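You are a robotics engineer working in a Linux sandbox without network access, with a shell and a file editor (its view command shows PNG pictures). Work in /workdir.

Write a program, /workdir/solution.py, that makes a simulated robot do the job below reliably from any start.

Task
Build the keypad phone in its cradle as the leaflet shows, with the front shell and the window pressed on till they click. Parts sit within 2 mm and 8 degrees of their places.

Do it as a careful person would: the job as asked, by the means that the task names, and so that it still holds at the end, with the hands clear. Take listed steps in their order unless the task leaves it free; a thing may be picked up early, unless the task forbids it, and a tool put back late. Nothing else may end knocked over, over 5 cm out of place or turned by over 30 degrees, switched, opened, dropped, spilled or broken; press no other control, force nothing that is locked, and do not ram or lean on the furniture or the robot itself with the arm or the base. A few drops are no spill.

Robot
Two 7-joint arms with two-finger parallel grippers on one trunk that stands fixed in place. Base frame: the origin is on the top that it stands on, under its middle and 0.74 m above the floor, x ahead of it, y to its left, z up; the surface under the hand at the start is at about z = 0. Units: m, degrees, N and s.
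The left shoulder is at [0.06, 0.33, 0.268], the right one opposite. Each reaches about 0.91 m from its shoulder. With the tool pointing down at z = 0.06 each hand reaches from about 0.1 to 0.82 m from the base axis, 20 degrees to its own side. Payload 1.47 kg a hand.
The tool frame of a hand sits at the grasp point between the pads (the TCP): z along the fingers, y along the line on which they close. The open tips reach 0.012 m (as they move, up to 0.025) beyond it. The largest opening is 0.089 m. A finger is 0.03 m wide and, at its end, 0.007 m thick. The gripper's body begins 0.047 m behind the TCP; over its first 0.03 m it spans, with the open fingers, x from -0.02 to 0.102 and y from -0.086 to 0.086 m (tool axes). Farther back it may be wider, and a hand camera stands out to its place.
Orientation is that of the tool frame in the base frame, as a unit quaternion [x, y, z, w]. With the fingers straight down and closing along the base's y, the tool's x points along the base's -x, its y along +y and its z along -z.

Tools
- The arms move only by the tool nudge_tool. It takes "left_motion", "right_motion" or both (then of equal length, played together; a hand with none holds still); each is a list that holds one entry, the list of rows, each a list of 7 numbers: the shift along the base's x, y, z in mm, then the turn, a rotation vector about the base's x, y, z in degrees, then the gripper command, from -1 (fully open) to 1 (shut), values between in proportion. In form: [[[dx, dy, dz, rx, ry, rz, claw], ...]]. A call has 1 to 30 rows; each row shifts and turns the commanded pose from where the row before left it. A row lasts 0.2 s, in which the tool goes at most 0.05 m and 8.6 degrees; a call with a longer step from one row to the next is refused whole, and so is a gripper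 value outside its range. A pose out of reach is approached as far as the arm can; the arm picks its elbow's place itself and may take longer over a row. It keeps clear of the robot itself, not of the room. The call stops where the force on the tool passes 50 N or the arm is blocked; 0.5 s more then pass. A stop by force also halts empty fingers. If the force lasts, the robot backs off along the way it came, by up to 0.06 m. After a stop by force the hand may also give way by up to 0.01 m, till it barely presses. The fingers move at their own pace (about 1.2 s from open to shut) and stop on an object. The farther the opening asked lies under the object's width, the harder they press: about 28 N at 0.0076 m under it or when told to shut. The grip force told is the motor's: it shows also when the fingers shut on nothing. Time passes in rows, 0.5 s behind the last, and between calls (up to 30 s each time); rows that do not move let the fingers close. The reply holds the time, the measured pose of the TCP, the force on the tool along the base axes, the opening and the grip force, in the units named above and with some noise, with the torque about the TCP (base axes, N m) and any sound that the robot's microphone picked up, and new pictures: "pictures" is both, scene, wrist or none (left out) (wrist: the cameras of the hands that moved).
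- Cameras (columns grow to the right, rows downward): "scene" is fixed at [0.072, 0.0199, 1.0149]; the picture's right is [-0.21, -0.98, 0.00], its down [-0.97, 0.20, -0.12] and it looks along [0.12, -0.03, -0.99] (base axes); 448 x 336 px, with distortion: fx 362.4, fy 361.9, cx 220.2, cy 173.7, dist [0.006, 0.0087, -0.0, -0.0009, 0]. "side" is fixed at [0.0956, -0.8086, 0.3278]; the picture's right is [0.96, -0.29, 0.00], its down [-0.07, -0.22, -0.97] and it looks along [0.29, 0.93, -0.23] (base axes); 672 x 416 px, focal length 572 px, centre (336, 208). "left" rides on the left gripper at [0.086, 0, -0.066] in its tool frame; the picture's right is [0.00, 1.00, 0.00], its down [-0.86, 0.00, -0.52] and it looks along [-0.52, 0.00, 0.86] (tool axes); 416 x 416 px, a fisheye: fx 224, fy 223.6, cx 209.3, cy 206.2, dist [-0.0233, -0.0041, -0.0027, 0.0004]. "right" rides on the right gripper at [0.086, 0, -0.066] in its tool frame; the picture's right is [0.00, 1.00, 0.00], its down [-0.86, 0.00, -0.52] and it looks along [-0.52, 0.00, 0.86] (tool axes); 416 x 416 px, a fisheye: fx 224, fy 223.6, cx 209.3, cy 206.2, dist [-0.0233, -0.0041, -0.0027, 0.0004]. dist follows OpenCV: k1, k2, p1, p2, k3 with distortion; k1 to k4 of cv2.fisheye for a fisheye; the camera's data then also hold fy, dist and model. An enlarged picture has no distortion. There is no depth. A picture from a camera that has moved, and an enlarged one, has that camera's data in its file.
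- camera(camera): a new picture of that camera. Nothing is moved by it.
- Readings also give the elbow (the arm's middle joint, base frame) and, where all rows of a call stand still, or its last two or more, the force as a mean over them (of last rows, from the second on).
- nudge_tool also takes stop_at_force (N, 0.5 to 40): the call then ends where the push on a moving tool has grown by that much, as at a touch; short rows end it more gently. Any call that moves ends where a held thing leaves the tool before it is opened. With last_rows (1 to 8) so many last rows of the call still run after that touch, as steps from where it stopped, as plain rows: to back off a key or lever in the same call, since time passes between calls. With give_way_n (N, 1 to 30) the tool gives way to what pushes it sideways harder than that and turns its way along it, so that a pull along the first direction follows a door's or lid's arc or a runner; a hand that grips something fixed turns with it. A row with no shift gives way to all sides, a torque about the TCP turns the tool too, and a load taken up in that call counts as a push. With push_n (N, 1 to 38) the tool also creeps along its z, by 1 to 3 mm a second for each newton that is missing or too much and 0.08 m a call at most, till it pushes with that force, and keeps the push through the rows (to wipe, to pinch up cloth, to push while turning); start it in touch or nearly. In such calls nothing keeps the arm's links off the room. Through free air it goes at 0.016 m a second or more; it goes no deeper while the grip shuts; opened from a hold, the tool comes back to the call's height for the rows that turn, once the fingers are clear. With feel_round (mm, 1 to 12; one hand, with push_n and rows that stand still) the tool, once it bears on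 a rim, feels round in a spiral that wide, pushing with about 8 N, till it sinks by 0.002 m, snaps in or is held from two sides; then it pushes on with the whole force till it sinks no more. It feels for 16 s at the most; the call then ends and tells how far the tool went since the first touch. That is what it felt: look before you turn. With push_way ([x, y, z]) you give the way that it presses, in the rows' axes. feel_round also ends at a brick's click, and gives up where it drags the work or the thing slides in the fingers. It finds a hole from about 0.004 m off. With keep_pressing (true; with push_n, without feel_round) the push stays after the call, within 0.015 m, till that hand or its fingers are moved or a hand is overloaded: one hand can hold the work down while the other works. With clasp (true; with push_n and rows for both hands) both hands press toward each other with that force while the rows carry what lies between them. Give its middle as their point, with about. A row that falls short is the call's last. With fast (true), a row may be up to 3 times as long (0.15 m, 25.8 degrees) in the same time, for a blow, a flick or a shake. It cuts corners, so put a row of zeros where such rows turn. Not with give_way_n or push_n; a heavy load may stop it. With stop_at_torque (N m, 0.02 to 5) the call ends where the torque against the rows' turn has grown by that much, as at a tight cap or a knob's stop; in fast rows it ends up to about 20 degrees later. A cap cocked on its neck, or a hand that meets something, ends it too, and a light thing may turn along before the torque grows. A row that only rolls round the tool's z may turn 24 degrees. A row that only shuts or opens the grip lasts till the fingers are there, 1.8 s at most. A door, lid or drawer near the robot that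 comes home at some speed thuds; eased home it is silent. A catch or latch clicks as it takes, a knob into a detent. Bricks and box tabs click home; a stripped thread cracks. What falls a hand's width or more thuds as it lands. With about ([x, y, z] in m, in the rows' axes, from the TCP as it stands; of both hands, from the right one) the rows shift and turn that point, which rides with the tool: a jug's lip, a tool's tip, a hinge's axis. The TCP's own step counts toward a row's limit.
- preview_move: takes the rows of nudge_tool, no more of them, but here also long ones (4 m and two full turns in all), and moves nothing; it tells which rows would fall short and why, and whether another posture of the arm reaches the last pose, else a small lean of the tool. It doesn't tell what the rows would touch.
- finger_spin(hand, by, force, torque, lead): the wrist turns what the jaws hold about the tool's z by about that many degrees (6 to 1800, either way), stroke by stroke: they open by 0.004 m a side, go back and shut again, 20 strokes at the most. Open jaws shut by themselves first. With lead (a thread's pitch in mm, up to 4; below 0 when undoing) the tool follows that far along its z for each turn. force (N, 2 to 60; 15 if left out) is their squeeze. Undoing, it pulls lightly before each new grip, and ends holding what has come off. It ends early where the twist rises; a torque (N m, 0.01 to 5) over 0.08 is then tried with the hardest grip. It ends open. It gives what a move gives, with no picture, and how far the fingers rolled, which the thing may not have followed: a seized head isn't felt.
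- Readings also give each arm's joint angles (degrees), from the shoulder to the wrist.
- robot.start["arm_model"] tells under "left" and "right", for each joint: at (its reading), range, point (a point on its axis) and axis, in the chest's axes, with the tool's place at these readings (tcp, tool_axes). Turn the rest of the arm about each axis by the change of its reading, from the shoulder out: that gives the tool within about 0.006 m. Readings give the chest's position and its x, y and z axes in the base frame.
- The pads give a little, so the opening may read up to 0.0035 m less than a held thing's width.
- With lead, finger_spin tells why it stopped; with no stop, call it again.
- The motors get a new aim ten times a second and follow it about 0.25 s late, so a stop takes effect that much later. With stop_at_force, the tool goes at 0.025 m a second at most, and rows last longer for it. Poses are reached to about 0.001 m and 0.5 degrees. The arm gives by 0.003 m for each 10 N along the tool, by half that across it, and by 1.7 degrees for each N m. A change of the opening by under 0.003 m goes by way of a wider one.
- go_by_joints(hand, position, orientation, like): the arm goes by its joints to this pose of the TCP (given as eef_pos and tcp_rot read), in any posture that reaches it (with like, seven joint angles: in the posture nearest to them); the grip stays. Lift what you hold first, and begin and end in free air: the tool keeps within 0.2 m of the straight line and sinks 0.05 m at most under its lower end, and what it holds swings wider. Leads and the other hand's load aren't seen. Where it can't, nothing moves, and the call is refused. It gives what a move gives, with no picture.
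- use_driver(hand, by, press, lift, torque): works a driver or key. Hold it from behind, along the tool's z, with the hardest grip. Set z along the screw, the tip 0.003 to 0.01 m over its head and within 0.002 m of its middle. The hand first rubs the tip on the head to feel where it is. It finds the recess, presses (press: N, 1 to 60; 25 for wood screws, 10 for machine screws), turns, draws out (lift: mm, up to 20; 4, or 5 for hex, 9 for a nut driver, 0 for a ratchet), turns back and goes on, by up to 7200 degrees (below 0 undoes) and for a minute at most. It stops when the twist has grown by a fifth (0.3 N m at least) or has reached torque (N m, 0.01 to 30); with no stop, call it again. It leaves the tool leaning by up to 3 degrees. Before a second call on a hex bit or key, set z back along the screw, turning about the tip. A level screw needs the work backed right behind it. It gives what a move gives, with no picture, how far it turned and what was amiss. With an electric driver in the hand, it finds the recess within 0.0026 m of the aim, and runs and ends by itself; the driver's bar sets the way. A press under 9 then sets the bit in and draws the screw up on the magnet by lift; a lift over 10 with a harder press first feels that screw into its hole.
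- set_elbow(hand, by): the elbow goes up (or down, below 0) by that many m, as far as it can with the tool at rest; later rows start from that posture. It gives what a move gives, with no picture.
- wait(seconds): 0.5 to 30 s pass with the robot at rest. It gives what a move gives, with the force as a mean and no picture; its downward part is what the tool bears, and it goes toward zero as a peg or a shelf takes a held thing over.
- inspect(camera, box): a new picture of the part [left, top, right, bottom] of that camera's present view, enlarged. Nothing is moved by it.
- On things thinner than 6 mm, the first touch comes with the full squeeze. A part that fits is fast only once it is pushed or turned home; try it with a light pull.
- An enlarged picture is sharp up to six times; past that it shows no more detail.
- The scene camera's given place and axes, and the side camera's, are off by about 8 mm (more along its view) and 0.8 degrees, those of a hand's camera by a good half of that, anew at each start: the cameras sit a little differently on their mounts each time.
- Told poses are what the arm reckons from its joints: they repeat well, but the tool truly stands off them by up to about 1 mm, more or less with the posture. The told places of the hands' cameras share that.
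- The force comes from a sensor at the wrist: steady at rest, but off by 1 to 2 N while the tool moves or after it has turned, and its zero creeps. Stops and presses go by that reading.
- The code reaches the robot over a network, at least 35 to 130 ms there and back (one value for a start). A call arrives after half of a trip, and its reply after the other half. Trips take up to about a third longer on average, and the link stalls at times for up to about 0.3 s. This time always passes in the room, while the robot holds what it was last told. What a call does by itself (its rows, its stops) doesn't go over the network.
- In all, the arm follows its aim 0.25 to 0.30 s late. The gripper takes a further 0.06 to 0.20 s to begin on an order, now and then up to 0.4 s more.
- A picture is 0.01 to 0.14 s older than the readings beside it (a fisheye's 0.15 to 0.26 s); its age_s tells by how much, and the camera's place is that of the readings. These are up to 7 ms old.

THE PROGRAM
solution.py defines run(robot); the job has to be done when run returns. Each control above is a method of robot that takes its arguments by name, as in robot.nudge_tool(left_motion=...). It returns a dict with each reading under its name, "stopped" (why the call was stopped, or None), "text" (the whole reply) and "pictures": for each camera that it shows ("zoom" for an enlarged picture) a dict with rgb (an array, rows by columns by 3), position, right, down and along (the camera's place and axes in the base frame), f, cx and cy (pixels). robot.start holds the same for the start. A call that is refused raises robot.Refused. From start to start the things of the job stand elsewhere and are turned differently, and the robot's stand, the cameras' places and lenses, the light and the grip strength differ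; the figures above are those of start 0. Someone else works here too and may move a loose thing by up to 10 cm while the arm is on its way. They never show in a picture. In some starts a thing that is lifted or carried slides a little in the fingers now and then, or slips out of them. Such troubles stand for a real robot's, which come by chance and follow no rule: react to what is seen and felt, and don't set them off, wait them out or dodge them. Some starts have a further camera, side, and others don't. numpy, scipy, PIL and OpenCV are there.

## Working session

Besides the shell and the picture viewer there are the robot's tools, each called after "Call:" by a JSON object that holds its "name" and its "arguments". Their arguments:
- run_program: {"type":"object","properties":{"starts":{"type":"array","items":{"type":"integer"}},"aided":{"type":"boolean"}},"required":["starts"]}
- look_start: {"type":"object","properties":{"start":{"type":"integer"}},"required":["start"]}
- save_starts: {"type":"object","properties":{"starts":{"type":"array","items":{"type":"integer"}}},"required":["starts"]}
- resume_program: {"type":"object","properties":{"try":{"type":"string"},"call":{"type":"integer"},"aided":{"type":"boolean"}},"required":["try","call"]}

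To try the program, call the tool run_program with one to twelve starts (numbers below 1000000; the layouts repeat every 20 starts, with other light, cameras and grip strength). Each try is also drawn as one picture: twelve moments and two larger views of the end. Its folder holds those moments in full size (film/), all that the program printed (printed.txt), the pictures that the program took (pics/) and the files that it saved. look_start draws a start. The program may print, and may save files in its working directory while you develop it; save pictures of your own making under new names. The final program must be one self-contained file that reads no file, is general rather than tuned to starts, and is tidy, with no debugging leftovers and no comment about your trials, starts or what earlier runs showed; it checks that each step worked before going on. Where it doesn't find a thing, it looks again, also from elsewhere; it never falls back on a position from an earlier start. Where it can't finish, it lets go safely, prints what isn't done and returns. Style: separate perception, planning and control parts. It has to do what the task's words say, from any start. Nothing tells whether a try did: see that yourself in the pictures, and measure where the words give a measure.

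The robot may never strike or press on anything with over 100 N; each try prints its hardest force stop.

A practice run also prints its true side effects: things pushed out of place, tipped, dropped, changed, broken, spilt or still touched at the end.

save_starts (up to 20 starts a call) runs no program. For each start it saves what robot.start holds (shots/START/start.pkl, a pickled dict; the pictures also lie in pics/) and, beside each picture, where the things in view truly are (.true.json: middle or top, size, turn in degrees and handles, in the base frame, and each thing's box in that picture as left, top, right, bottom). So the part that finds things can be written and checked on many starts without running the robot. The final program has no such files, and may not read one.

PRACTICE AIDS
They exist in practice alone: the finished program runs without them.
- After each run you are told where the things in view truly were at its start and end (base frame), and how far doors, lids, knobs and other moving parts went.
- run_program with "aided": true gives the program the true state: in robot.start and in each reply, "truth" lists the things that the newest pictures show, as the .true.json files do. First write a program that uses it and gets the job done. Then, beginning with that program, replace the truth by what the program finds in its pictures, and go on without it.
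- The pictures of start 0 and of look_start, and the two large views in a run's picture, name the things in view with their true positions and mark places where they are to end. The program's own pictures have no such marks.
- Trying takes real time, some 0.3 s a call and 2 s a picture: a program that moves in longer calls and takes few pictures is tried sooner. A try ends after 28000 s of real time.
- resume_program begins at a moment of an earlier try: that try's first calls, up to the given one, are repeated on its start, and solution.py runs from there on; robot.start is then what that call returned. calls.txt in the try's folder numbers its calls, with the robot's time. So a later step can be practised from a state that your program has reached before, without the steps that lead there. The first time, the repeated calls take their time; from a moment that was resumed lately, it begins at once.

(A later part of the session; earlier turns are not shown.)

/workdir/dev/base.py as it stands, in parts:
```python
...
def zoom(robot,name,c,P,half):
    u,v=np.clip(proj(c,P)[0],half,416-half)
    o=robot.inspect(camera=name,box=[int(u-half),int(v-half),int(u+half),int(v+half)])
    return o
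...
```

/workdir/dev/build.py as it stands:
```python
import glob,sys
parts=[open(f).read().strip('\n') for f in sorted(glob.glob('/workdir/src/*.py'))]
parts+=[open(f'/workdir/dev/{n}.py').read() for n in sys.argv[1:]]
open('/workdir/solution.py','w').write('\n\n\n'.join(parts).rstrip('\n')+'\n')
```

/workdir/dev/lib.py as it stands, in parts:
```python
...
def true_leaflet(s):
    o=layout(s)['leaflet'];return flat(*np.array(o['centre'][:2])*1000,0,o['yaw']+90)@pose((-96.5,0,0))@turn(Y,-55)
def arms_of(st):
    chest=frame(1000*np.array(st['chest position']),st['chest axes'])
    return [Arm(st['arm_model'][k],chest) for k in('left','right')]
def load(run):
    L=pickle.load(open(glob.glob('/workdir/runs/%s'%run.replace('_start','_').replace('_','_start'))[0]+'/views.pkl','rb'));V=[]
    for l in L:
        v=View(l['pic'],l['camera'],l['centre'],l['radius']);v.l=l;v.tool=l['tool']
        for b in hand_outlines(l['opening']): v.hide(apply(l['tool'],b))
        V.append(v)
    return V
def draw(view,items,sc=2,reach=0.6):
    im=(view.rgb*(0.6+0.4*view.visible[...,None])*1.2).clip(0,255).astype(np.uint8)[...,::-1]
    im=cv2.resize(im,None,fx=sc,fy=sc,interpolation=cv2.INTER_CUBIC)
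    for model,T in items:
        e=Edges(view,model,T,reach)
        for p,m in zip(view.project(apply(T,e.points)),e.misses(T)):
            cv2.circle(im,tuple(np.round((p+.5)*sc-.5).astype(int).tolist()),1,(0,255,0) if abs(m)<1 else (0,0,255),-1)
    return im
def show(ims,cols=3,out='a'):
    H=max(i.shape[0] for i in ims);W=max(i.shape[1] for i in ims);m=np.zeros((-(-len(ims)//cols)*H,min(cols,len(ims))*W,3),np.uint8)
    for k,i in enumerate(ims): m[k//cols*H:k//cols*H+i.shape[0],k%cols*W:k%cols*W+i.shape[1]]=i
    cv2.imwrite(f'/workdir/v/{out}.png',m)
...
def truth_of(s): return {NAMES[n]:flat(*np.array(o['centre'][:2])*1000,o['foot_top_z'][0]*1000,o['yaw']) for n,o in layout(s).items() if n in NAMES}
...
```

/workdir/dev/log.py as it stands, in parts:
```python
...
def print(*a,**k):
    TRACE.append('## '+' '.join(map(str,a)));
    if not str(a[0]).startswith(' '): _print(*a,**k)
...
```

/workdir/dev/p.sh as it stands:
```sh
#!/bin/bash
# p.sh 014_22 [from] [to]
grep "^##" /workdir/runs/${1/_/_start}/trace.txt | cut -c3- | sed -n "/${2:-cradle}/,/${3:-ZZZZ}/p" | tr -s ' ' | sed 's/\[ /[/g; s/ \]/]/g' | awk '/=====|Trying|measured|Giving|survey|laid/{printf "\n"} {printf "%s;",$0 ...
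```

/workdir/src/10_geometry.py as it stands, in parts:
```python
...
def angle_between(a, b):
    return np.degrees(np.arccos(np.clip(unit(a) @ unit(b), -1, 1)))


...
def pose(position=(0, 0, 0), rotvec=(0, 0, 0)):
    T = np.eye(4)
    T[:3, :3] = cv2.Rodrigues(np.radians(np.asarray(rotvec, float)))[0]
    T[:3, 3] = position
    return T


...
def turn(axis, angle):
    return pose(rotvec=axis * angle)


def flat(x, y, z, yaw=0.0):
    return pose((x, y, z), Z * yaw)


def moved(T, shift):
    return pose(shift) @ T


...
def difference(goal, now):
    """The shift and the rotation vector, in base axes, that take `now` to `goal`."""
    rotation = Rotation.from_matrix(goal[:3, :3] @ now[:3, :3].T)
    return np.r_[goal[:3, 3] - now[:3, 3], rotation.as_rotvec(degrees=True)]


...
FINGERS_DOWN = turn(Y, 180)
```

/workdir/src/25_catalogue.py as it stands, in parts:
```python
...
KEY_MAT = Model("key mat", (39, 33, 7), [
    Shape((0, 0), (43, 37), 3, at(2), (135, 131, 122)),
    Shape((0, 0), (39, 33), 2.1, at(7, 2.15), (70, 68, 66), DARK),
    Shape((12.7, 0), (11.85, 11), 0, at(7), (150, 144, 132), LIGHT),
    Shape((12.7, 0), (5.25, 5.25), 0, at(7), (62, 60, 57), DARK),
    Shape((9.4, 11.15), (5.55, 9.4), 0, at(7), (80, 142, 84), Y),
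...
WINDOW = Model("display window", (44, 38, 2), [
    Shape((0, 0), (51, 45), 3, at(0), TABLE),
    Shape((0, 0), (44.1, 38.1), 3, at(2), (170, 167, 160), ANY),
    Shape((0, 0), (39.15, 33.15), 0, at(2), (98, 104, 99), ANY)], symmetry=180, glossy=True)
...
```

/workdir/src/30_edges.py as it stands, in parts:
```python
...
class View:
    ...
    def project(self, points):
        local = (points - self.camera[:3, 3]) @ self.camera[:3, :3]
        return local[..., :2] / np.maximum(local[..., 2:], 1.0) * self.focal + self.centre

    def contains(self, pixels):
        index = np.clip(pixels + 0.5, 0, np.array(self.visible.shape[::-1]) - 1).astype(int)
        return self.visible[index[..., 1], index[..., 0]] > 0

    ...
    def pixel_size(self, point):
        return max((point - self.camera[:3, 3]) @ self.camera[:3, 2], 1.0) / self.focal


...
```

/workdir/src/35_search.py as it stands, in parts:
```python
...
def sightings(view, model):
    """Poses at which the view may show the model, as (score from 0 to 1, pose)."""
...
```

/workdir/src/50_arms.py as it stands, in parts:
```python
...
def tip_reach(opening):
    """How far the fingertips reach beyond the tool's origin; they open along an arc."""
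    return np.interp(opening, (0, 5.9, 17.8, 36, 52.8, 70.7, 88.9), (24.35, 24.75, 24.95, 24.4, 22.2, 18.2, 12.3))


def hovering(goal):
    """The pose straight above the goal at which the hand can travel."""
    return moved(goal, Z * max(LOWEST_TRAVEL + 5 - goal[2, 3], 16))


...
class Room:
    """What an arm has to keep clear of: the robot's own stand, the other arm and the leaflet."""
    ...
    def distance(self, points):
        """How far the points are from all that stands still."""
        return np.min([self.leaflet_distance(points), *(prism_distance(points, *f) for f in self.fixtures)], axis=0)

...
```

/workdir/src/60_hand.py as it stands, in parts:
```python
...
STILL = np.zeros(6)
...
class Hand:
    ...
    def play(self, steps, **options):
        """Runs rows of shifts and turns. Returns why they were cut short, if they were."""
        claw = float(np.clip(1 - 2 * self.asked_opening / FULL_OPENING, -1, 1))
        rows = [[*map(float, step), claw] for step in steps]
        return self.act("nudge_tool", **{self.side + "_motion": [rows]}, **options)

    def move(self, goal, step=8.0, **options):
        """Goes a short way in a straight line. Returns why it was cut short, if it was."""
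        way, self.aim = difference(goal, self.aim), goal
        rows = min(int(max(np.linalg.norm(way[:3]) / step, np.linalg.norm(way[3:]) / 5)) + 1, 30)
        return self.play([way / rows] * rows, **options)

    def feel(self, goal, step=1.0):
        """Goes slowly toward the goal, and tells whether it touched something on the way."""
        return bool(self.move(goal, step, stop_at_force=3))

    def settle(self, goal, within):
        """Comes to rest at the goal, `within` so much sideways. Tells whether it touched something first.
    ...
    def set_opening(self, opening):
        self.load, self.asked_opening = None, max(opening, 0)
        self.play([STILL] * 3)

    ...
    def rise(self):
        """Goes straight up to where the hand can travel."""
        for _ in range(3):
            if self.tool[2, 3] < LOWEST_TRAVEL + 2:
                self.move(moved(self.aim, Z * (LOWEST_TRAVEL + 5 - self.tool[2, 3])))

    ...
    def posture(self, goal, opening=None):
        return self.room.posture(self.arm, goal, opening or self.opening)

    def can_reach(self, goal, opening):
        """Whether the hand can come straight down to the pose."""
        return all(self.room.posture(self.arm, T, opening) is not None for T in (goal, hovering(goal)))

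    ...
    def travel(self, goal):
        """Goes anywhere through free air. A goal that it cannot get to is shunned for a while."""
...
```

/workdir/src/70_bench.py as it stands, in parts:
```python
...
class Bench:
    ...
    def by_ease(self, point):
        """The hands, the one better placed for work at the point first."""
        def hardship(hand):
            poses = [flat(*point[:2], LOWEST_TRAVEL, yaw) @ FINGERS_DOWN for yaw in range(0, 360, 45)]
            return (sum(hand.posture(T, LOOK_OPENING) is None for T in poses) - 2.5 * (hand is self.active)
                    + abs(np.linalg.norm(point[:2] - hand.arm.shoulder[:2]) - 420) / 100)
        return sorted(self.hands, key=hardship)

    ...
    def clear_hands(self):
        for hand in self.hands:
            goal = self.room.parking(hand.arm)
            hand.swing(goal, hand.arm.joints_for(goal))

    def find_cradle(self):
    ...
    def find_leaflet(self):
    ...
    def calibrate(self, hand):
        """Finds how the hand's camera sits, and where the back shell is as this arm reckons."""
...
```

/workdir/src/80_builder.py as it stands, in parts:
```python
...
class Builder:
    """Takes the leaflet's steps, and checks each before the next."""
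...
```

View /workdir/v/a.png

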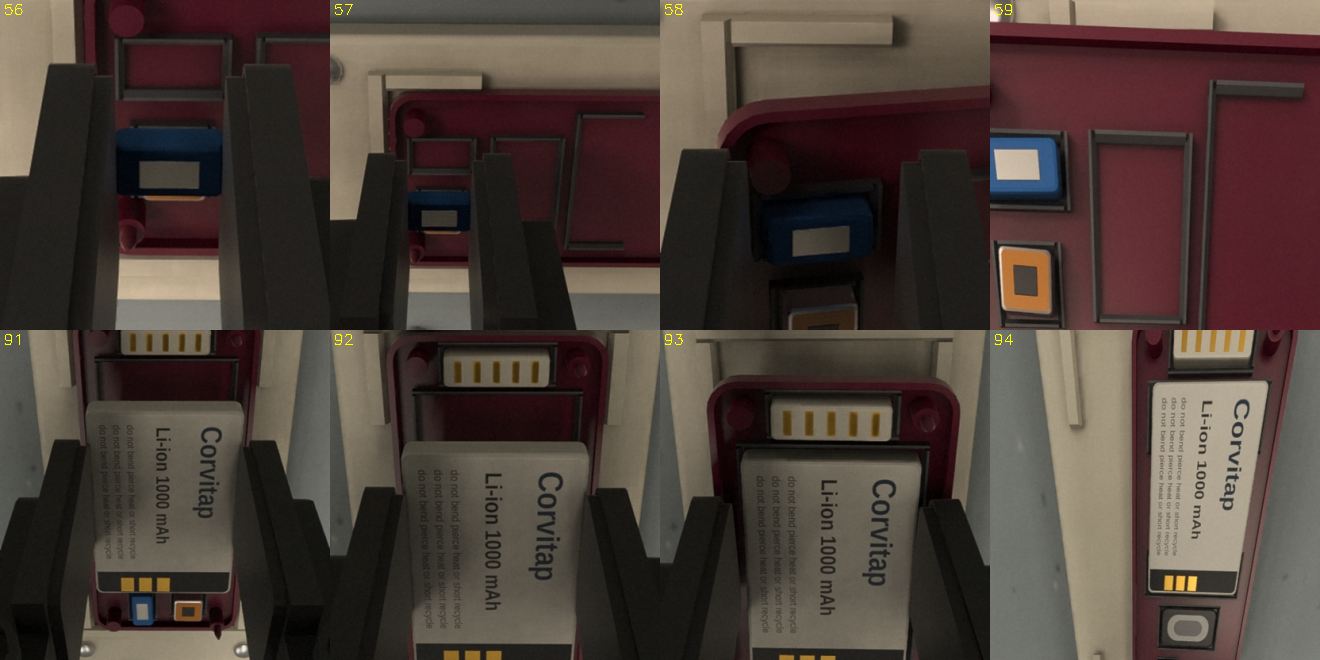

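```bash
cd /workdir
cat > dev/t2.py <<'E'
def run(robot):
    b=Builder(robot);bench=b.bench
    bench.clear_hands();bench.find_cradle();bench.find_leaflet()
    hand=bench.by_ease(bench.cradle[:3,3])[0];bench.calibrate(hand);P=hand.phone
    out={}
    def sweep(name,opening,yaws,pitch,yc,os):
        hand.rise();hand.set_opening(opening);hand.play([STILL]*3);op=hand.opening
        def at_(o,yaw,h):
            T=P@flat(0,yc(o,op),0,yaw)@FINGERS_DOWN@turn(Y,pitch)@pose(-tip_reach(op)*Z)
            return moved(T,Z*(h+15*abs(np.sin(np.radians(pitch)))))
        yaw=[y for y in yaws if hand.can_reach(at_(0,y,0),op)][0]
        hand.travel(hovering(at_(os[0],yaw,0)));res=[]
        for o in os:
            hand.settle(at_(o,yaw,3.5),0.4);t=hand.feel(at_(o,yaw,-8))
            d=P[:3,:3].T@difference(hand.tool,at_(o,yaw,0))[:3];res.append((o-d[1],d[2],t))
            hand.move(moved(hand.aim,Z*(5-d[2])))
        out[name]=res;print(name,' '.join('%.1f:%.2f%s'%(a,z,'' if t else '*') for a,z,t in sorted(res)))
    k=round(bench.cradle[1,3]/50)
    if k==0:
        sweep('outer',20,(0,180),0,lambda o,op:36+op/2+7-o,np.arange(9,-3,-.6))
        sweep('inner',84,(0,180),0,lambda o,op:36-op/2-o,np.arange(5,-1,-.4))
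    elif k==2:
        sweep('outer15',20,(0,180),15,lambda o,op:36+op/2+7-o,np.arange(9,-3,-.6))
        sweep('inner15',84,(0,180),15,lambda o,op:36-op/2-o,np.arange(5,-1,-.4))
    else:
        sweep('side',20,(90,),0,lambda o,op:36+15-o,np.arange(9,-2,-.6))
        sweep('side2',20,(270,),0,lambda o,op:36+15-o,np.arange(9,-2,-.6))
E
python3 dev/build.py t2; W=800 dev/p.sh 015_21 "= camera" "= vibr" | head -7;  W=800 dev/p.sh 015_23 "= batt" "= main" ; W=600 dev/p.sh 015_24 "= loud" | head -9;  W=600 dev/p.sh 015_27 "= vibr" | head -8; W=200 dev/p.sh 015_30 "= key" | head -6
```

```text
 ===== camera module t=117 real 711;
 v46 measured camera module right 1.00 [388.9 -53.4 0.4] y9.6 t0.0 TRUE 389,-54,3 y100 t0; plan right cost 3.1 w9 bite 3.8 drop 0.8 off -12 tilt 0 0; touch -0.6; v47 confirm 1.00 [0.6 -0.1 -0.1]; feel False [0.1 0.8 0.4]; grip 8.6 19N ; v48 in hand 1.00 [-0.6 0.1 -0. -0. -0.2 0.2] TRUE 301,-123,40 y0 t0 exp [300.8 -123. 39.4]; v49 seat 0.67 [0.1 -0.3 -0.1]; feel True [0.3 0.6 2.8]; v50 confirm 0.64 [0.2 0.1 -1.]; touch 1.7; v51 seat 0.74 [-0.2 0.3 0.2]; v52 confirm 0.61 [0.6 -0. -1.9]; PRESSED 1.67 0;
 Trying again: the camera module does not sit in its seat.;
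 v54 measured camera module right 1.00 [301.1 -122. 15.3] y-1.3 t12.8 TRUE 301,-123,17 y-1 t13; coax camera module [-0.4 -1.6 -1.7 -12.8 -0.2 1.4]; touch -0.8; v55 confirm 0.73 [-0.1 -1.3 -1.9]; touch 1.9; v56 seat 0.71 [-0. 0.2 -0.1]; v57 confirm 0.61 [0.4 -0.2 -3.8]; PRESSED 1.27 0;
 Trying again: the camera module does not sit in its seat.;
 v59 measured camera module right 1.00 [301. -122.2 15.] y-2.7 t12.6 TRUE 301,-123,17 y-3 t13; coax camera module [-0.4 -1.2 -1.5 -12.6 0.1 2.6]; touch -0.3; v60 confirm 0.73 [0.8 -1.4 -2.3]; touch 1.9; v61 seat 0.74 [-0.5 -0.3 0.]; v62 confirm 0.61 [0.5 -0.2 -3.4]; PRESSED 1.77 0;

 ===== battery t=398 real 1008;
 v82 measured battery left 0.94 [186.5 480. 0.1] y-82.4 t0.0 TRUE 187,480,3 y-82 t0; plan left cost 5.3 w34 bite 3.8 drop 2.1 off -9 tilt 15 0; v83 confirm 0.99 [0.2 0.4 -0.]; feel True [0.1 -0.7 0.1]; grip 34.0 15N ; v84 in hand 0.66 [-0.5 0.1 -0.1 -0.2 0.4 0.1] TRUE 243,136,38 y-90 t0 exp [243.3 135.2 37.9]; v85 seat 0.52 [0. -0.3 -0.]; feel True [0.6 -0.2 1.4]; v86 confirm 0.57 [0.8 0.3 -1.2]; touch 2.2; v87 seat 0.76 [0.2 -0.3 -0.]; v88 confirm 0.51 [1.1 0.5 -1.2]; PRESSED 2.0 0;
 Trying again: the battery does not sit in its seat.;
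 v90 measured battery left 0.93 [244.8 134.5 14.9] y-91.5 t3.0 TRUE 245,135,17 y-91 t3; coax battery [-1.3 0.3 -1.4 0.1 3. 1.4]; touch 0.3; v91 confirm 0.79 [0.1 -0.2 0.]; touch 0.6; v92 seat 0.71 [-0. 0.1 0.1]; v93 confirm 0.87 [0.5 -0.2 -0.1]; PRESSED 0.5 0; off [-0.5 0.2 0.1]; done TRUE 244,134,16 y-90 t0;
 ===== main board t=484 real 1117;


 ===== loudspeaker t=256 real 865;
 v74 measured loudspeaker right 0.16 NONE near [266. 101. 5.] TRUE 200,303,3 y-45 t0;
 v76 measured loudspeaker right 0.98 [199.2 302.9 0.4] y134.9 t0.0 TRUE 200,303,3 y-45 t0; plan right cost 4.0 w22 bite 3.8 drop 1.8 off -5 tilt 8 180;
 Trying again: go_by_joints was refused: it found no way there; nothing moved.;
 v78 measured loudspeaker right 0.95 [199.3 302.8 0.5] y135.0 t0.0 TRUE 200,303,3 y-45 t0; plan right cost 4.0 w22 bite 3.8 drop 1.8 off 5 tilt 8 180; v79 confirm 1.00 [-0.1 0.1 -0.4]; feel False [-0.5 0.3 0.2]; grip 22.0 16N ;
 Trying again: the loudspeaker slipped out of the fingers.;
 v80 measured loudspeaker right 0.00 NONE near [247. 158. 0.] TRUE 232,261,3 y132 t180;
 v91 measured loudspeaker right 0.00 NONE near [231. 261. 5.] TRUE 232,261,3 y132 t180;

 ===== vibration motor t=200 real 795;
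 v64 measured vibration motor left 0.70 [137. 198.8 4.2] y30.6 t7.0 TRUE 135,198,3 y31 t0; plan right cost 5.8 w13 bite 3.8 drop 3.7 off -1 tilt 8 180; v65 confirm 0.75 [-0. -2.4 -4.1]; feel False [-0.7 1. -0.4];
 Trying again: the fingers did not get hold of the vibration motor.;
 v78 measured vibration motor right 0.00 NONE near [266. 1. 5.] TRUE 138,200,3 y32 t0;
 v79 measured vibration motor right 0.00 NONE near [67. -15. 5.] TRUE 138,200,3 y32 t0;
 v80 measured vibration motor right 0.00 NONE near [209. 0. 5.] TRUE 138,200,3 y32 t0;
 v91 measured vibration motor right 0.00 NONE near [197. -528. 5.] TRUE 138,200,3 y32 t0;

 ===== key mat t=698 real 1354;
 v131 measured key mat left 0.08 NONE near [-8. -295. 4.] TRUE 130,-188,15 y-105 t0;
 v175 measured key mat left 0.23 NONE near [145. -105. 2.] TRUE 130,-188,15 y-105 t0;
 v187 measured key mat left 0.13 NONE near [565. 354. 5.] TRUE 130,-188,15 y-105 t0;
 v211 measured key mat left 0.16 NONE near [535. -138. 9.] TRUE 130,-188,15 y-105 t0;
```

Call:
{"name": "run_program", "arguments": {"starts": [20,22,21], "aided": true}}

```text
start 20: the program ran to its end; ended at 268 s after 201 calls; force stops 0; side effects: none; picture: runs/016_start20/film.png
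truly, at the start (base frame, m): antenna block middle [0.173, 0.205, 0.008], turned -176.0 degrees; loudspeaker middle [0.439, 0.012, 0.003], turned 139.0 degrees; camera module middle [0.416, 0.05, 0.003], turned -154.0 degrees; vibration motor middle [0.365, 0.181, 0.003], turned 127.0 degrees; grey battery middle [0.296, 0.31, 0.006], turned -142.0 degrees; main board middle [0.293, 0.21, 0.013], turned -87.0 degrees; key mat middle [0.21, -0.256, 0.015], turned -105.0 degrees; small display middle [0.233, -0.174, 0.014], turned -105.0 degrees; earpiece middle [0.405, -0.031, 0.002], turned -145.0 degrees; front shell middle [0.341, -0.25, 0.011], turned -105.0 degrees; display window middle [0.293, -0.196, 0.013], turned -105.0 degrees; leaflet middle [0.58, 0.022, 0.133], turned -86.0 degrees; parts board middle [0.245, 0.208, 0.006], turned -87.0 degrees; parts board middle [0.281, -0.234, 0.006], turned -105.0 degrees; back shell middle [0.293, 0.02, 0.018], turned -90.0 degrees; connector bracket middle [0.365, -0.449, 0.007], turned -90.0 degrees
truly, at the end (base frame, m): antenna block middle [0.173, 0.205, 0.008], turned -176.0 degrees; loudspeaker middle [0.439, 0.012, 0.003], turned 139.0 degrees; camera module middle [0.416, 0.05, 0.003], turned -154.0 degrees; vibration motor middle [0.365, 0.181, 0.003], turned 127.0 degrees; grey battery middle [0.296, 0.31, 0.006], turned -142.0 degrees; main board middle [0.293, 0.21, 0.013], turned -87.0 degrees; key mat middle [0.21, -0.256, 0.015], turned -105.0 degrees; small display middle [0.233, -0.174, 0.014], turned -105.0 degrees; earpiece middle [0.405, -0.031, 0.002], turned -145.0 degrees; front shell middle [0.341, -0.25, 0.011], turned -105.0 degrees; display window middle [0.293, -0.196, 0.013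], turned -105.0 degrees; back shell middle [0.293, 0.02, 0.018], turned -90.0 degrees; parts board middle [0.245, 0.208, 0.006], turned -87.0 degrees; parts board middle [0.281, -0.234, 0.006], turned -105.0 degrees; leaflet middle [0.58, 0.022, 0.133], turned -86.0 degrees
outer -2.2:-7.92* -1.6:-8.02* -1.2:-7.92* -1.1:-8.02* -0.9:-7.82 -0.4:-7.32 1.0:-6.92 1.8:0.08 2.5:-0.22 2.5:-0.12 3.6:-0.02 4.3:-0.02 5.0:0.08 5.1:-0.02 5.8:0.08 6.5:-0.02 7.0:-0.02 8.1:0.18 8.4:0.08 8.8:-0.02
inner -0.8:-8.62* -0.3:-8.42* -0.1:-8.52* 0.4:-0.92 0.4:-1.42 0.9:-1.02 1.8:-0.22 1.8:-0.02 2.3:-0.22 2.9:-0.52 3.0:-0.72 3.2:-0.42 4.7:-0.52 5.0:-0.42 5.1:-0.22

start 22: the program ran to its end; ended at 250 s after 182 calls; force stops 0; side effects: none; picture: runs/016_start22/film.png
truly, at the start (base frame, m): antenna block middle [0.212, 0.087, 0.003], turned 8.0 degrees; loudspeaker middle [0.415, 0.213, 0.003], turned 120.0 degrees; camera module middle [0.311, 0.231, 0.003], turned -140.0 degrees; vibration motor middle [0.348, 0.01, 0.003], turned -134.0 degrees; grey battery middle [0.219, 0.152, 0.003], turned 95.0 degrees; main board middle [0.292, 0.37, 0.013], turned -78.0 degrees; key mat middle [0.258, -0.193, 0.015], turned -65.0 degrees; small display middle [0.222, -0.116, 0.014], turned -65.0 degrees; earpiece middle [0.233, 0.04, 0.002], turned 60.0 degrees; front shell middle [0.355, -0.105, 0.011], turned -65.0 degrees; display window middle [0.282, -0.094, 0.013], turned -65.0 degrees; leaflet middle [0.559, 0.106, 0.133], turned -85.0 degrees; parts board middle [0.297, -0.131, 0.006], turned -65.0 degrees; back shell middle [0.293, 0.12, 0.018], turned -90.0 degrees; parts board middle [0.245, 0.36, 0.006], turned -78.0 degrees; connector bracket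 middle [0.365, -0.349, 0.007], turned -90.0 degrees
truly, at the end (base frame, m): antenna block middle [0.212, 0.087, 0.003], turned 8.0 degrees; loudspeaker middle [0.415, 0.213, 0.003], turned 120.0 degrees; camera module middle [0.311, 0.231, 0.003], turned -140.0 degrees; vibration motor middle [0.348, 0.01, 0.003], turned -134.0 degrees; grey battery middle [0.219, 0.152, 0.003], turned 95.0 degrees; main board middle [0.292, 0.37, 0.013], turned -78.0 degrees; key mat middle [0.258, -0.193, 0.015], turned -65.0 degrees; small display middle [0.222, -0.116, 0.014], turned -65.0 degrees; earpiece middle [0.233, 0.04, 0.002], turned 60.0 degrees; front shell middle [0.355, -0.105, 0.011], turned -65.0 degrees; display window middle [0.282, -0.094, 0.013], turned -65.0 degrees; back shell middle [0.293, 0.12, 0.018], turned -90.0 degrees; parts board middle [0.297, -0.131, 0.006], turned -65.0 degrees; parts board middle [0.245, 0.36, 0.006], turned -78.0 degrees; leaflet middle [0.559, 0.106, 0.133], turned -85.0 degrees
outer15 -2.5:-10.64* -1.9:-10.24* -1.1:-9.74* -0.5:-9.24* -0.0:-8.24* 0.1:-1.14 0.9:-8.04* 1.4:-0.04 1.5:-0.04 2.8:0.16 3.4:-0.14 3.6:-0.14 5.1:0.06 5.7:-0.14 5.9:-0.14 6.5:-0.24 7.2:-0.04 7.9:0.06 8.4:-0.24 8.8:0.06
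inner15 -0.7:-7.63* -0.0:-7.63* 0.1:-8.73* 0.2:-8.13* 0.7:-0.83 0.7:-1.13 1.8:-0.53 2.1:-0.33 2.3:-0.43 3.3:-0.23 3.3:-0.33 3.7:-0.43 4.3:0.07 4.3:-0.23 4.8:-0.23

start 21: the program ran to its end; ended at 280 s after 206 calls; force stops 0; side effects: none; picture: runs/016_start21/film.png
truly, at the start (base frame, m): antenna block middle [0.277, 0.154, 0.008], turned -112.0 degrees; loudspeaker middle [0.303, -0.171, 0.003], turned 43.0 degrees; camera module middle [0.389, -0.054, 0.003], turned 100.0 degrees; vibration motor middle [0.32, 0.148, 0.008], turned -41.0 degrees; grey battery middle [0.188, 0.224, 0.003], turned 58.0 degrees; main board middle [0.389, 0.13, 0.013], turned -95.0 degrees; key mat middle [0.341, -0.337, 0.015], turned -97.0 degrees; small display middle [0.352, -0.253, 0.014], turned -97.0 degrees; front shell middle [0.47, -0.313, 0.011], turned -97.0 degrees; display window middle [0.414, -0.266, 0.013], turned -97.0 degrees; parts board middle [0.408, -0.306, 0.006], turned -97.0 degrees; leaflet middle [0.55, 0.04, 0.133], turned -91.0 degrees; parts board middle [0.341, 0.134, 0.006], turned -95.0 degrees; back shell middle [0.293, -0.08, 0.018], turned -90.0 degrees; connector bracket middle [0.365, -0.549, 0.007], turned -90.0 degrees; new battery middle [0.365, -0.617, 0.014], turned -90.0 degrees
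truly, at the end (base frame, m): antenna block middle [0.277, 0.154, 0.008], turned -112.0 degrees; loudspeaker middle [0.303, -0.171, 0.003], turned 43.0 degrees; grey battery middle [0.188, 0.224, 0.003], turned 58.0 degrees; main board middle [0.389, 0.13, 0.013], turned -95.0 degrees; key mat middle [0.341, -0.337, 0.015], turned -97.0 degrees; small display middle [0.352, -0.253, 0.014], turned -97.0 degrees; front shell middle [0.47, -0.313, 0.011], turned -97.0 degrees; display window middle [0.414, -0.266, 0.013], turned -97.0 degrees; back shell middle [0.293, -0.08, 0.018], turned -90.0 degrees; parts board middle [0.341, 0.134, 0.006], turned -95.0 degrees; leaflet middle [0.55, 0.04, 0.133], turned -91.0 degrees; parts board middle [0.408, -0.306, 0.006], turned -97.0 degrees
side -2.1:-8.31* -0.9:-8.81* -0.5:-9.01* -0.1:-8.31* 0.8:0.09 1.1:0.29 1.9:0.09 2.6:0.19 2.8:0.39 3.4:0.19 4.2:0.19 4.5:0.09 5.5:0.09 5.8:0.29 6.9:0.29 7.1:0.39 7.5:0.39 8.5:0.19 9.3:0.29
side2 -1.6:-8.61* -0.8:-8.91* -0.3:-8.01* 0.2:0.09 0.7:0.19 1.4:0.19 1.8:0.19 2.5:0.29 3.0:0.19 3.6:0.19 4.6:0.09 4.7:0.19 5.8:0.09 6.2:0.29 6.4:0.29 7.1:-0.01 7.2:0.09 8.6:0.19 9.2:0.19
```

```bash
cd /workdir
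grep -A9 "coax camera" runs/015_start21/trace.txt | grep "push_n\|coax\|changed" | cut -c1-130; grep -A7 "coax" runs/015_start30/trace.txt | grep "push_n\|coax\|changed" | cut -c1-130;  W=520 dev/p.sh 015_30 "= loud" "= main" | grep plan; W=520 dev/p.sh 015_26 "= earp" "= disp" | grep plan;  W=520 dev/p.sh 015_32 "= ante" "= batt" | grep plan; W=520 dev/p.sh 015_32 "= earp" "= disp" | grep plan; for r in 21 23 24 25 26 27 28 29 30 31 32 38; do grep -h survey runs/015_start$r/trace.txt | sed "s/^##  */$r /; s/ t0.0//g; s/  */ /g" | cut -c1-330; done
```

```text
## coax camera module [ -0.4  -1.6  -1.7 -12.8  -0.2   1.4]
228 r nudge [ 0.  0. -7.] {'stop_at_force': 3} pos [ 299.6 -133.    42.2] F [-0.6, -0.5, 0.8] open 0.0/0.0 g21 stopped in row 8 (r
230 r nudge [-0.6 -2.4  0. ] {'push_n': 4} pos [ 298.6 -134.9   42. ] F [0.2, 0.7, 2.8] open 0.0/0.0 g22  
## coax camera module [ -0.4  -1.2  -1.5 -12.6   0.1   2.6]
267 r nudge [ 0.  0. -7.] {'stop_at_force': 3} pos [ 298.6 -132.4   42.4] F [-0.3, -0.1, 0.4] open 0.0/0.0 g23 stopped in row 8 (r
269 r nudge [-0.7 -2.   0. ] {'push_n': 4} pos [ 298.2 -134.5   41.9] F [-1.9, -2.3, 9.9] open 0.0/0.0 g22  
## coax camera module [ -0.7  -1.2  -1.9 -12.8  -0.    2.5]
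306 r nudge [ 0.  0. -7.] {'stop_at_force': 3} pos [ 298.9 -133.2   42.3] F [-0.1, 0.0, 0.0] open 0.0/0.0 g22 stopped in row 7 (ri
309 r nudge [-1.1 -1.9  0. ] {'push_n': 4} pos [ 298.3 -134.7   42. ] F [-2.1, -3.7, 14.1] open 0.0/0.0 g22  
## coax loudspeaker [-0.6 -1.3 -1.8 -7.5 -0.1  2. ]
350 r nudge [ 0.  0. -7.] {'stop_at_force': 3} pos [294.5  -6.4  44.2] F [-0.1, -0.3, 0.8] open 0.0/0.0 g16 stopped in row 8 (righ
352 r nudge [-0.9 -2.   0. ] {'push_n': 4} pos [293.5  -7.7  44. ] F [0.9, 0.3, 2.9] open 0.0/0.0 g16  
## coax battery [-0.1 -2.2 -0.8  0.   0.  -0.3]
514 r nudge [ 0.  0. -7.] {'stop_at_force': 3} pos [293.9  38.   46.1] F [-0.1, -0.2, 0.6] open 15.6/16.0 g0 stopped in row 7 (rig
516 r nudge [-0.1 -3.   0. ] {'push_n': 4} pos [293.8  35.   44.4] F [-0.8, -0.1, 2.3] open 15.6/16.0 g0  
 v62 measured loudspeaker right 0.91 [111.8 98.4 1.5] y126.0 t0.0 TRUE 112,98,3 y-54 t0; plan right cost 1.8 w22 bite 3.8 drop 0.8 off -2 tilt 0 0; touch -0.9; v63 confirm 1.00 [-0.1 0.1 -0.1]; feel False [-0.3 0.3 -0.1]; grip 22.0 15N ; v64 in hand 0.97 [-0.6 0. 0. -0. -0.5 0.3] TRUE 293,-4,40 y90 t0 exp [293.3 -3.4 39.9]; v65 seat 0.62 [-0.2 -0. 0.1]; feel True [0.6 0.5 2.7]; v66 confirm 0.43 [0.6 0.1 2.5]; touch 1.8; v67 seat 0.64 [0.6 0.4 0.1]; v68 confirm 0.44 [0.5 0.5 -1.4]; PRESSED 1.67 0;
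 v75 measured antenna block left 0.99 [460.9 198.4 1.1] y1.2 t0.0 TRUE 461,199,3 y1 t0; plan left cost 1.8 w7 bite 3.8 drop 1.3 off 0 tilt 0 0; touch -1.0; v76 confirm 1.00 [-0.1 0.5 -0.1]; feel False [0.1 0.2 0.7]; grip 6.8 6N ; v77 in hand 0.93 [-0.1 -0. 0. -0. -0.5 -0.] TRUE 292,69,39 y-90 t0 exp [291.8 69.3 39.1]; v78 seat 0.88 [-0.3 0.1 -0.1]; feel False [0.4 -0.3 1.2]; v79 confirm 1.00 [0.3 -0. -0.2]; touch -0.2; v80 seat 0.62 [0.5 0. 0.3]; v81 confirm 1.00 [-0.4 -0.4 -0.4]; PRESSED -0.23 0; off [0.4 0.4 0.4]
 v83 measured battery left 0.91 [148.4 222.9 -0.3] y131.5 t0.0 TRUE 149,223,3 y131 t0; plan right cost 4.2 w34 bite 3.8 drop 1.9 off 8 tilt 8 0; v84 confirm 0.51 [-0.9 1.6 -0.2]; feel True [-0.6 -0.2 0.3]; grip 34.0 15N ; v85 in hand 0.81 [0.1 -0. -0.4 0.1 -0.3 0.2] TRUE 293,36,38 y-90 t0 exp [292.8 35.8 38.]; v86 seat 0.53 [0. 0.6 0.1]; feel False [0.2 0.5 1.2]; v87 confirm 0.61 [0.2 0.4 -0.6]; touch 1.9; v88 seat 0.62 [0.7 -0.2 -0.1]; v89 confirm 0.63 [0.3 1.4 -0.4]; PRESSED 1.6 0;
 v94 measured earpiece right 0.97 [210.5 -86.6 3.4] y4.0 t27.0 TRUE 210,-85,5 y3 t24; plan right cost 6.4 w6 bite 3.6 drop 1.1 off 8 tilt 0 0; v95 confirm 0.85 [-0.2 0.2 0.3]; feel True [-0.2 0.4 0.7];
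 v97 measured earpiece right 1.00 [210. -87.2 3.5] y6.2 t27.8 TRUE 210,-86,5 y4 t26; plan right cost 7.9 w6 bite 3.3 drop 0.8 off -9 tilt 0 0; v98 confirm 1.00 [-0.1 0.5 0.4]; feel True [-0.3 0.7 0.5];
 v100 measured earpiece right 0.92 [209.9 -88.3 3.6] y8.0 t29.7 TRUE 210,-87,5 y6 t28; plan right cost 8.4 w6 bite 3.3 drop 0.8 off -9 tilt 0 0; v101 confirm 1.00 [0.3 0.2 0.]; feel False [-0.2 0.4 0.5]; grip 6.1 27N ; v102 in hand 0.92 [-0.6 0. 0. 0. -0.4 0.3] TRUE 293,-29,39 y-90 t5 exp [293.1 -28.9 39.3]; v103 seat 0.43 [0.4 0.7 0.1]; feel True [0.2 0.2 1.3]; v104 confirm 1.00 [0.2 0.1 -0.]; touch -0.2; v105 seat 0.64 [-0.3 -0.2 -0.]; v106 confirm 0.91 [-0. -0.1 0.2]; PRESSED -0.23 0; off [0. 0.1 -0.2]; done TRU
 v70 measured antenna block left 1.00 [238.7 -15.9 1.] y11.1 t0.0 TRUE 239,-16,3 y-169 t0; plan left cost 2.6 w7 bite 3.6 drop 1.1 off 0 tilt 0 0; touch -0.5; v71 confirm 1.00 [-0.4 0. -0.]; feel True [-0.3 -0. 3.1];
 v73 measured antenna block left 1.00 [238.4 -16.2 1.] y11.0 t0.0 TRUE 239,-16,3 y-169 t0; plan left cost 2.9 w7 bite 3.5 drop 1.0 off 0 tilt 0 0; touch -0.4; v74 confirm 0.99 [-0.1 1. 0.1]; feel True [0.3 -0.8 2.9];
 v76 measured antenna block left 1.00 [238.1 -15.6 0.7] y11.0 t0.0 TRUE 239,-16,3 y-169 t0; plan left cost 8.7 w22 bite 4.3 drop 0.0 off -4 tilt 0 None; v77 confirm 0.99 [0.5 0.1 -0.1]; feel False [-0.1 -0.2 0.6]; grip 22.1 24N ; feel True [0.6 -0.1 4.7];
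 v79 measured antenna block left 1.00 [212.6 -80.1 0.9] y10.9 t0.0 TRUE 213,-81,3 y-169 t0; plan left cost 1.8 w7 bite 3.8 drop 1.3 off 0 tilt 0 0; touch -0.5; v80 confirm 1.00 [0.1 -0.2 0.1]; feel False [-0.3 -0.4 0.3]; grip 6.8 28N ; v81 in hand 0.92 [-0.2 0.1 -0. -0. -0.3 0.2] TRUE 293,-31,39 y90 t0 exp [292.9 -30.6 39.8]; v82 seat 0.83 [0. -0.1 -0.1]; feel True [-0.1 -0.2 2.]; v83 confirm 1.00 [-0.1 0.1 0.1]; touch -0.0; v84 seat 0.91 [-0.3 0.4 0.1]; v85 confirm 0.79 [-0.4 0.2 -0.7]; PRESSED -0.03 0; off [0.4 -
 v103 measured earpiece left 0.73 [331.5 -168.3 0.9] y101.2 t0.0 TRUE 332,-168,2 y101 t0; plan left cost 4.5 w14 bite 3.8 drop 3.0 off -6 tilt 0 0;
 v117 measured earpiece left 0.96 [382.4 -164.7 0.8] y100.7 t0.0 TRUE 383,-165,2 y101 t0; plan left cost 1.8 w6 bite 3.8 drop 1.3 off 0 tilt 0 0; touch -0.2; v118 confirm 0.97 [-0. -0.5 -0.]; feel True [-0.3 0.6 1.6];
 v120 measured earpiece left 0.88 [382.3 -164.2 1.1] y101.0 t0.0 TRUE 383,-164,2 y101 t0; plan left cost 4.0 w14 bite 3.8 drop 3.0 off 0 tilt 0 0; touch -0.5; v121 confirm 1.00 [-0.4 0.6 -0.3]; feel False [0.2 -0.1 0.2]; grip 14.0 23N ; v122 in hand 0.74 [-0.4 0. -0. -0. 0.2 0.5] TRUE 293,-128,39 y-91 t0 exp [292.6 -128.2 39.5]; v123 seat 0.41 [-0.1 0.2 -0.1]; feel False [0.4 0.2 0.4]; v124 confirm 0.69 [0.7 0.2 -2.1]; touch 0.1; v125 seat 0.62 [0.5 -0.4 0.]; v126 confirm 0.66 [0.1 0.2 -2.7]; PRESSED 0.07 0; off [-
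21 v44 survey [] ['[340.9 135.9 0. ] y85.2', '[ 408.3 -304.2 0. ] y82.9']
23 v48 survey [] ['[243.6 306.4 0. ] y86.5', '[294.3 -91.5 0. ] y82.1']
24 v44 survey [] ['[382.4 242.9 0. ] y-1.1', '[ 361.3 -210.5 0. ] y79.8']
25 v44 survey [] ['[272.1 265.7 0. ] y26.0', '[ 335.6 -229.6 0. ] y121.4']
26 v44 survey [] ['[274.8 251.4 0. ] y17.3', '[ 219.7 -179.5 0. ] y77.7']
27 v43 survey ['key mat OFF [ 274.7 -293.8 0. ] y-65.3TRUE 250,-391,15 y-65 t0', 'display window OFF [236.3 208.2 6.1] y88.8TRUE 274,-292,13 y-65 t0'] ['[299.9 141.4 0. ] y-1.3', '[ 290.5 -328.1 0. ] y114.6']
28 v43 survey [] ['[313.1 346.6 0. ] y15.0', '[303.6 -83.1 0. ] y97.3']
29 v44 survey [] ['[273.8 175.8 0. ] y-0.1', '[ 238. -209. 0.] y87.9']
30 v44 survey [] ['[333.9 204.9 0. ] y7.7', '[ 200.1 -164.8 0. ] y75.1']
31 v43 survey ['key mat OFF [ 286.1 -270.6 3.4] y-88.7TRUE 224,-352,15 y-89 t0', 'display window OFF [ 214.6 -289. 0. ] y91.5TRUE 286,-270,13 y-89 t0'] ['[280.4 152.7 0. ] y22.7', '[ 285.2 -308.7 0. ] y91.4']
32 v44 survey ['key mat OFF [ 240.4 -261.1 0. ] y4.3TRUE 246,-334,15 y-85 t0'] ['[283.9 154. 0. ] y63.0', '[ 304.3 -288.9 0. ] y94.4']
38 v44 survey ['antenna block OFF [370. 186. 5.] y0.0TRUE 304,280,8 y-4 t0'] ['[231.9 248.1 0. ] y79.7', '[ 254.3 -218.5 0. ] y91.5']
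```

```bash
cd /workdir && ls v | head -50; ls runs/00[2-5]*/pics | head -60
```

```text
a.png
b.png
c.png
scenes0.png
scenes1.png
runs/002_start0/pics:
000_left.json
000_left.png
000_right.json
000_right.png
000_scene.json
000_scene.png
000_side.json
000_side.png
001_right.json
001_right.png

runs/003_start0/pics:
000_left.json
000_left.png
000_right.json
000_right.png
000_scene.json
000_scene.png
000_side.json
000_side.png
001_right.json
001_right.png
002_zoom.json
002_zoom.png
003_zoom.json
003_zoom.png
004_zoom.json
004_zoom.png
005_zoom.json
005_zoom.png
006_right.json
006_right.png
007_zoom.json
007_zoom.png
009_zoom.json
009_zoom.png
010_zoom.json
010_zoom.png

runs/004_start0/pics:
000_left.json
000_left.png
000_right.json
000_right.png
000_scene.json
000_scene.png
000_side.json
000_side.png
002_right.json
002_right.png
004_zoom.json
004_zoom.png

runs/005_start0/pics:
000_left.json
000_left.png
000_right.json
000_right.png
000_scene.json
```

```bash
cd /workdir && python3 -c "
import cv2,glob,numpy as np
fs=sorted(glob.glob('runs/003_start0/pics/*zoom.png'))[:4]
cv2.imwrite('v/a.png',np.hstack([cv2.imread(f) for f in fs]))"
```

```text
(no output)
```

View /workdir/v/a.png

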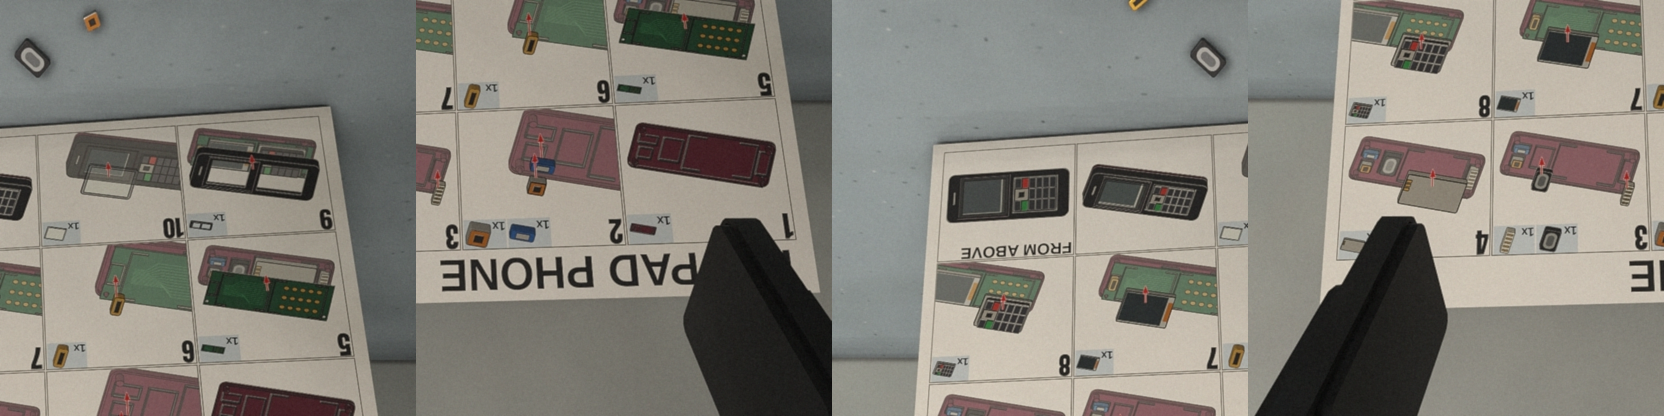

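```bash
cd /workdir && sed -n '/= key mat/,/v131/p' runs/015_start30/trace.txt | cut -c1-120|head -5; sed -n '/= loud/,/v74/p' runs/015_start24/trace.txt | cut -c1-120 | head -4; sed -n '/= vibr/,/v78/p' runs/015_start27/trace.txt | grep go_by | cut -c1-60; cat > /tmp/a.py <<'E'
exec(open('/workdir/dev/lib.py').read())
st=pickle.load(open('/workdir/shots/10/start.pkl','rb'));arms=arms_of(st);room=Room(arms);room.leaflet=true_leaflet(10)
print(arms[0].low,arms[0].high)
ys=range(500,-1,-40)
print('    ',' '.join('%6d'%y for y in ys))
for x in range(20,300,40):
    row=[]
    for y in ys:
        if room.distance(np.array([[x,y,3.]]))[0]<5: row.append('######');continue
        c=[]
        for a in arms:
            c.append(''.join('%x'%sum(room.posture(a,flat(x,y,2,yaw)@FINGERS_DOWN@turn(Y,p)@pose(-25*Z),20) is not None for yaw in range(0,360,30)) for p in (0,22)))
        row.append(' '+'/'.join(c))
    print('%4d'%x,' '.join(row))
E
python3 /tmp/a.py
```

```text
##    ===== key mat t=698 real 1354
704 l go_by [0 0 0]  pos [ 227.6 -248.5   80. ] F [-0.4, 0.2, 0.3] open 59.6/60.0 g0  
707 l go_by [0 0 0]  pos [ 226.7 -248.1  214.3] F [-0.4, 0.1, 0.0] open 59.6/60.0 g0  
708 l go_by [0 0 0]  pos [ 127.  -190.8  345.2] F [-0.6, 0.1, 0.2] open 59.6/60.0 g0  
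716 l go_by [0 0 0]  pos [289.9   0.6 245.1] F [-0.4, 0.0, 0.3] open 59.6/60.0 g0  
##    ===== loudspeaker t=256 real 865
259 r go_by [0 0 0]  pos [200.5 185.5  74.8] F [0.2, -0.1, -0.4] open 60.5/60.0 g0  
263 r go_by [0 0 0]  pos [200.  217.3 344.9] F [0.2, -0.1, -0.2] open 60.5/60.0 g0  
269 r go_by [0 0 0]  pos [200.5 188.   74.4] F [0.2, 0.0, 0.0] open 60.5/60.0 g0  
208 l go_by [0 0 0]  pos [237.  140.8  75.2] F [0.7, -3.6, -
212 l go_by [0 0 0]  pos [290.  197.6 469.7] F [0.4, -1.5, -
213 l go_by [0 0 0]  pos [236.9 256.2 345.1] F [0.5, -1.6, -
219 l go_by [0 0 0]  pos [237.3 255.  359.8] F [0.3, -1.7, -
221 l go_by [0 0 0]  pos [281.6 209.  470.2] F [0.8, -2.2, -
224 l go_by [0 0 0]  pos [251.4 197.3  75.1] F [0.8, -2.8, -
227 l go_by [0 0 0]  pos [321.9 304.8  85.4] F [2.1, -3.6, -
235 l go_by [0 0 0]  pos [259.6 330.3 517.6] F [-0.1, 0.4, -
240 r go_by [0 0 0]  pos [136.1 194.2  62.8] F [0.3, -0.1, 0
260 r go_by [0 0 0]  pos [238.7 248.2  73.6] F [-1.6, 2.1, -
262 r go_by [0 0 0]  pos [239.4 248.2 208.8] F [-1.5, 2.6, -
263 r go_by [0 0 0]  pos [136.1 196.5 344.9] F [-1.7, 1.9, -
269 r go_by [0 0 0]  pos [238.8 251.9 209.4] F [-1.5, 2.4, -
271 r go_by [0 0 0]  pos [238.7 251.3  75.6] F [-1.7, 2.2, -
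274 r go_by [0 0 0]  pos [368.2  53.8  74.9] F [-1.5, 2.1, -
[-171. -112. -171.    1. -171.   10. -171.] [171. 114. 171. 177. 171. 135. 171.]
        500    460    420    380    340    300    260    220    180    140    100     60     20
  20  03/00  00/00  00/00 ###### ###### ######  00/00  00/01  02/02  04/01  32/02  00/00 ######
  60  04/00  00/00  00/00 ###### ###### ######  00/00  00/01  02/03  03/a3  02/03  00/00  00/00
 100  03/00  00/00  00/00 ###### ###### ######  00/00  00/04  02/06  03/b4  94/95  02/03  00/00
 140  05/00  02/00  00/00  00/00  00/00  00/00  00/02  00/06  04/b5  06/c7  b4/b7  a5/a7  a2/a3
 180  06/00  04/00  02/00  00/01  00/02  00/05  02/05  02/c6  04/c6  06/c7  b8/c8  a8/b8  97/a7
 220  c6/00  04/00  04/01  02/03  04/04  02/b5  04/c7  05/c6  05/c7  c7/c7  b9/c9  b8/b9  b9/b9
 260  c8/00  b7/01  06/02  04/03  06/c4  04/c5  05/c7  06/c7  b8/b8  c8/b9  c9/b9  b9/b9  b9/b8
```

```bash
cd /workdir && cat > /tmp/a.py <<'E'
exec(open('/workdir/dev/lib.py').read())
ims=[]
for run in ('015_27','015_31','015_32','014_38'):
    V=load(run);t=truth_of(int(run[-2:]))
    S=[(i,v) for i,v in enumerate(V[:50]) if v.radius==100][:27]
    for m in (KEY_MAT,WINDOW):
        p=t[m][:3,3];out=[]
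        for i,v in S:
            if np.abs(v.target-p)[:2].max()<95:
                f=[(round(s,2)) for s,T in sightings(v,m) if np.linalg.norm(T[:2,3]-p[:2])<9]
                out.append((i,f,'slant %.0f px %.2f'%(angle_between(v.camera[:3,3]-p,Z),v.pixel_size(p)),bool(v.contains(v.project(p)))))
                if m is KEY_MAT and run!='014_38': ims.append(draw(v,[(m,t[m])],sc=1))
        print(run,m.name,out)
show(ims[:8],4)
E
python3 /tmp/a.py | sed 's/np.float[0-9]*//g'
```

```text
015_27 key mat [(38, [(0.36)], 'slant 30 px 0.42', True), (39, [(0.41)], 'slant 30 px 0.59', True)]
015_27 display window [(28, [], 'slant 37 px 0.52', True), (39, [(0.72)], 'slant 16 px 0.48', True), (40, [(0.72)], 'slant 16 px 0.83', True)]
015_31 key mat [(36, [], 'slant 27 px 0.53', True), (39, [(0.4)], 'slant 27 px 0.54', True)]
015_31 display window [(28, [], 'slant 35 px 0.51', True), (39, [(0.78)], 'slant 14 px 0.46', True), (40, [(0.81)], 'slant 14 px 0.79', True)]
015_32 key mat [(40, [], 'slant 24 px 0.52', True)]
015_32 display window [(29, [], 'slant 33 px 0.50', True), (40, [(0.81)], 'slant 11 px 0.43', True), (41, [(0.83)], 'slant 11 px 0.75', True)]
014_38 key mat [(37, [(0.74)], 'slant 20 px 0.63', True)]
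014_38 display window [(29, [], 'slant 34 px 0.51', True), (40, [(0.78)], 'slant 7 px 0.54', True), (41, [(0.74)], 'slant 7 px 0.79', True)]
```

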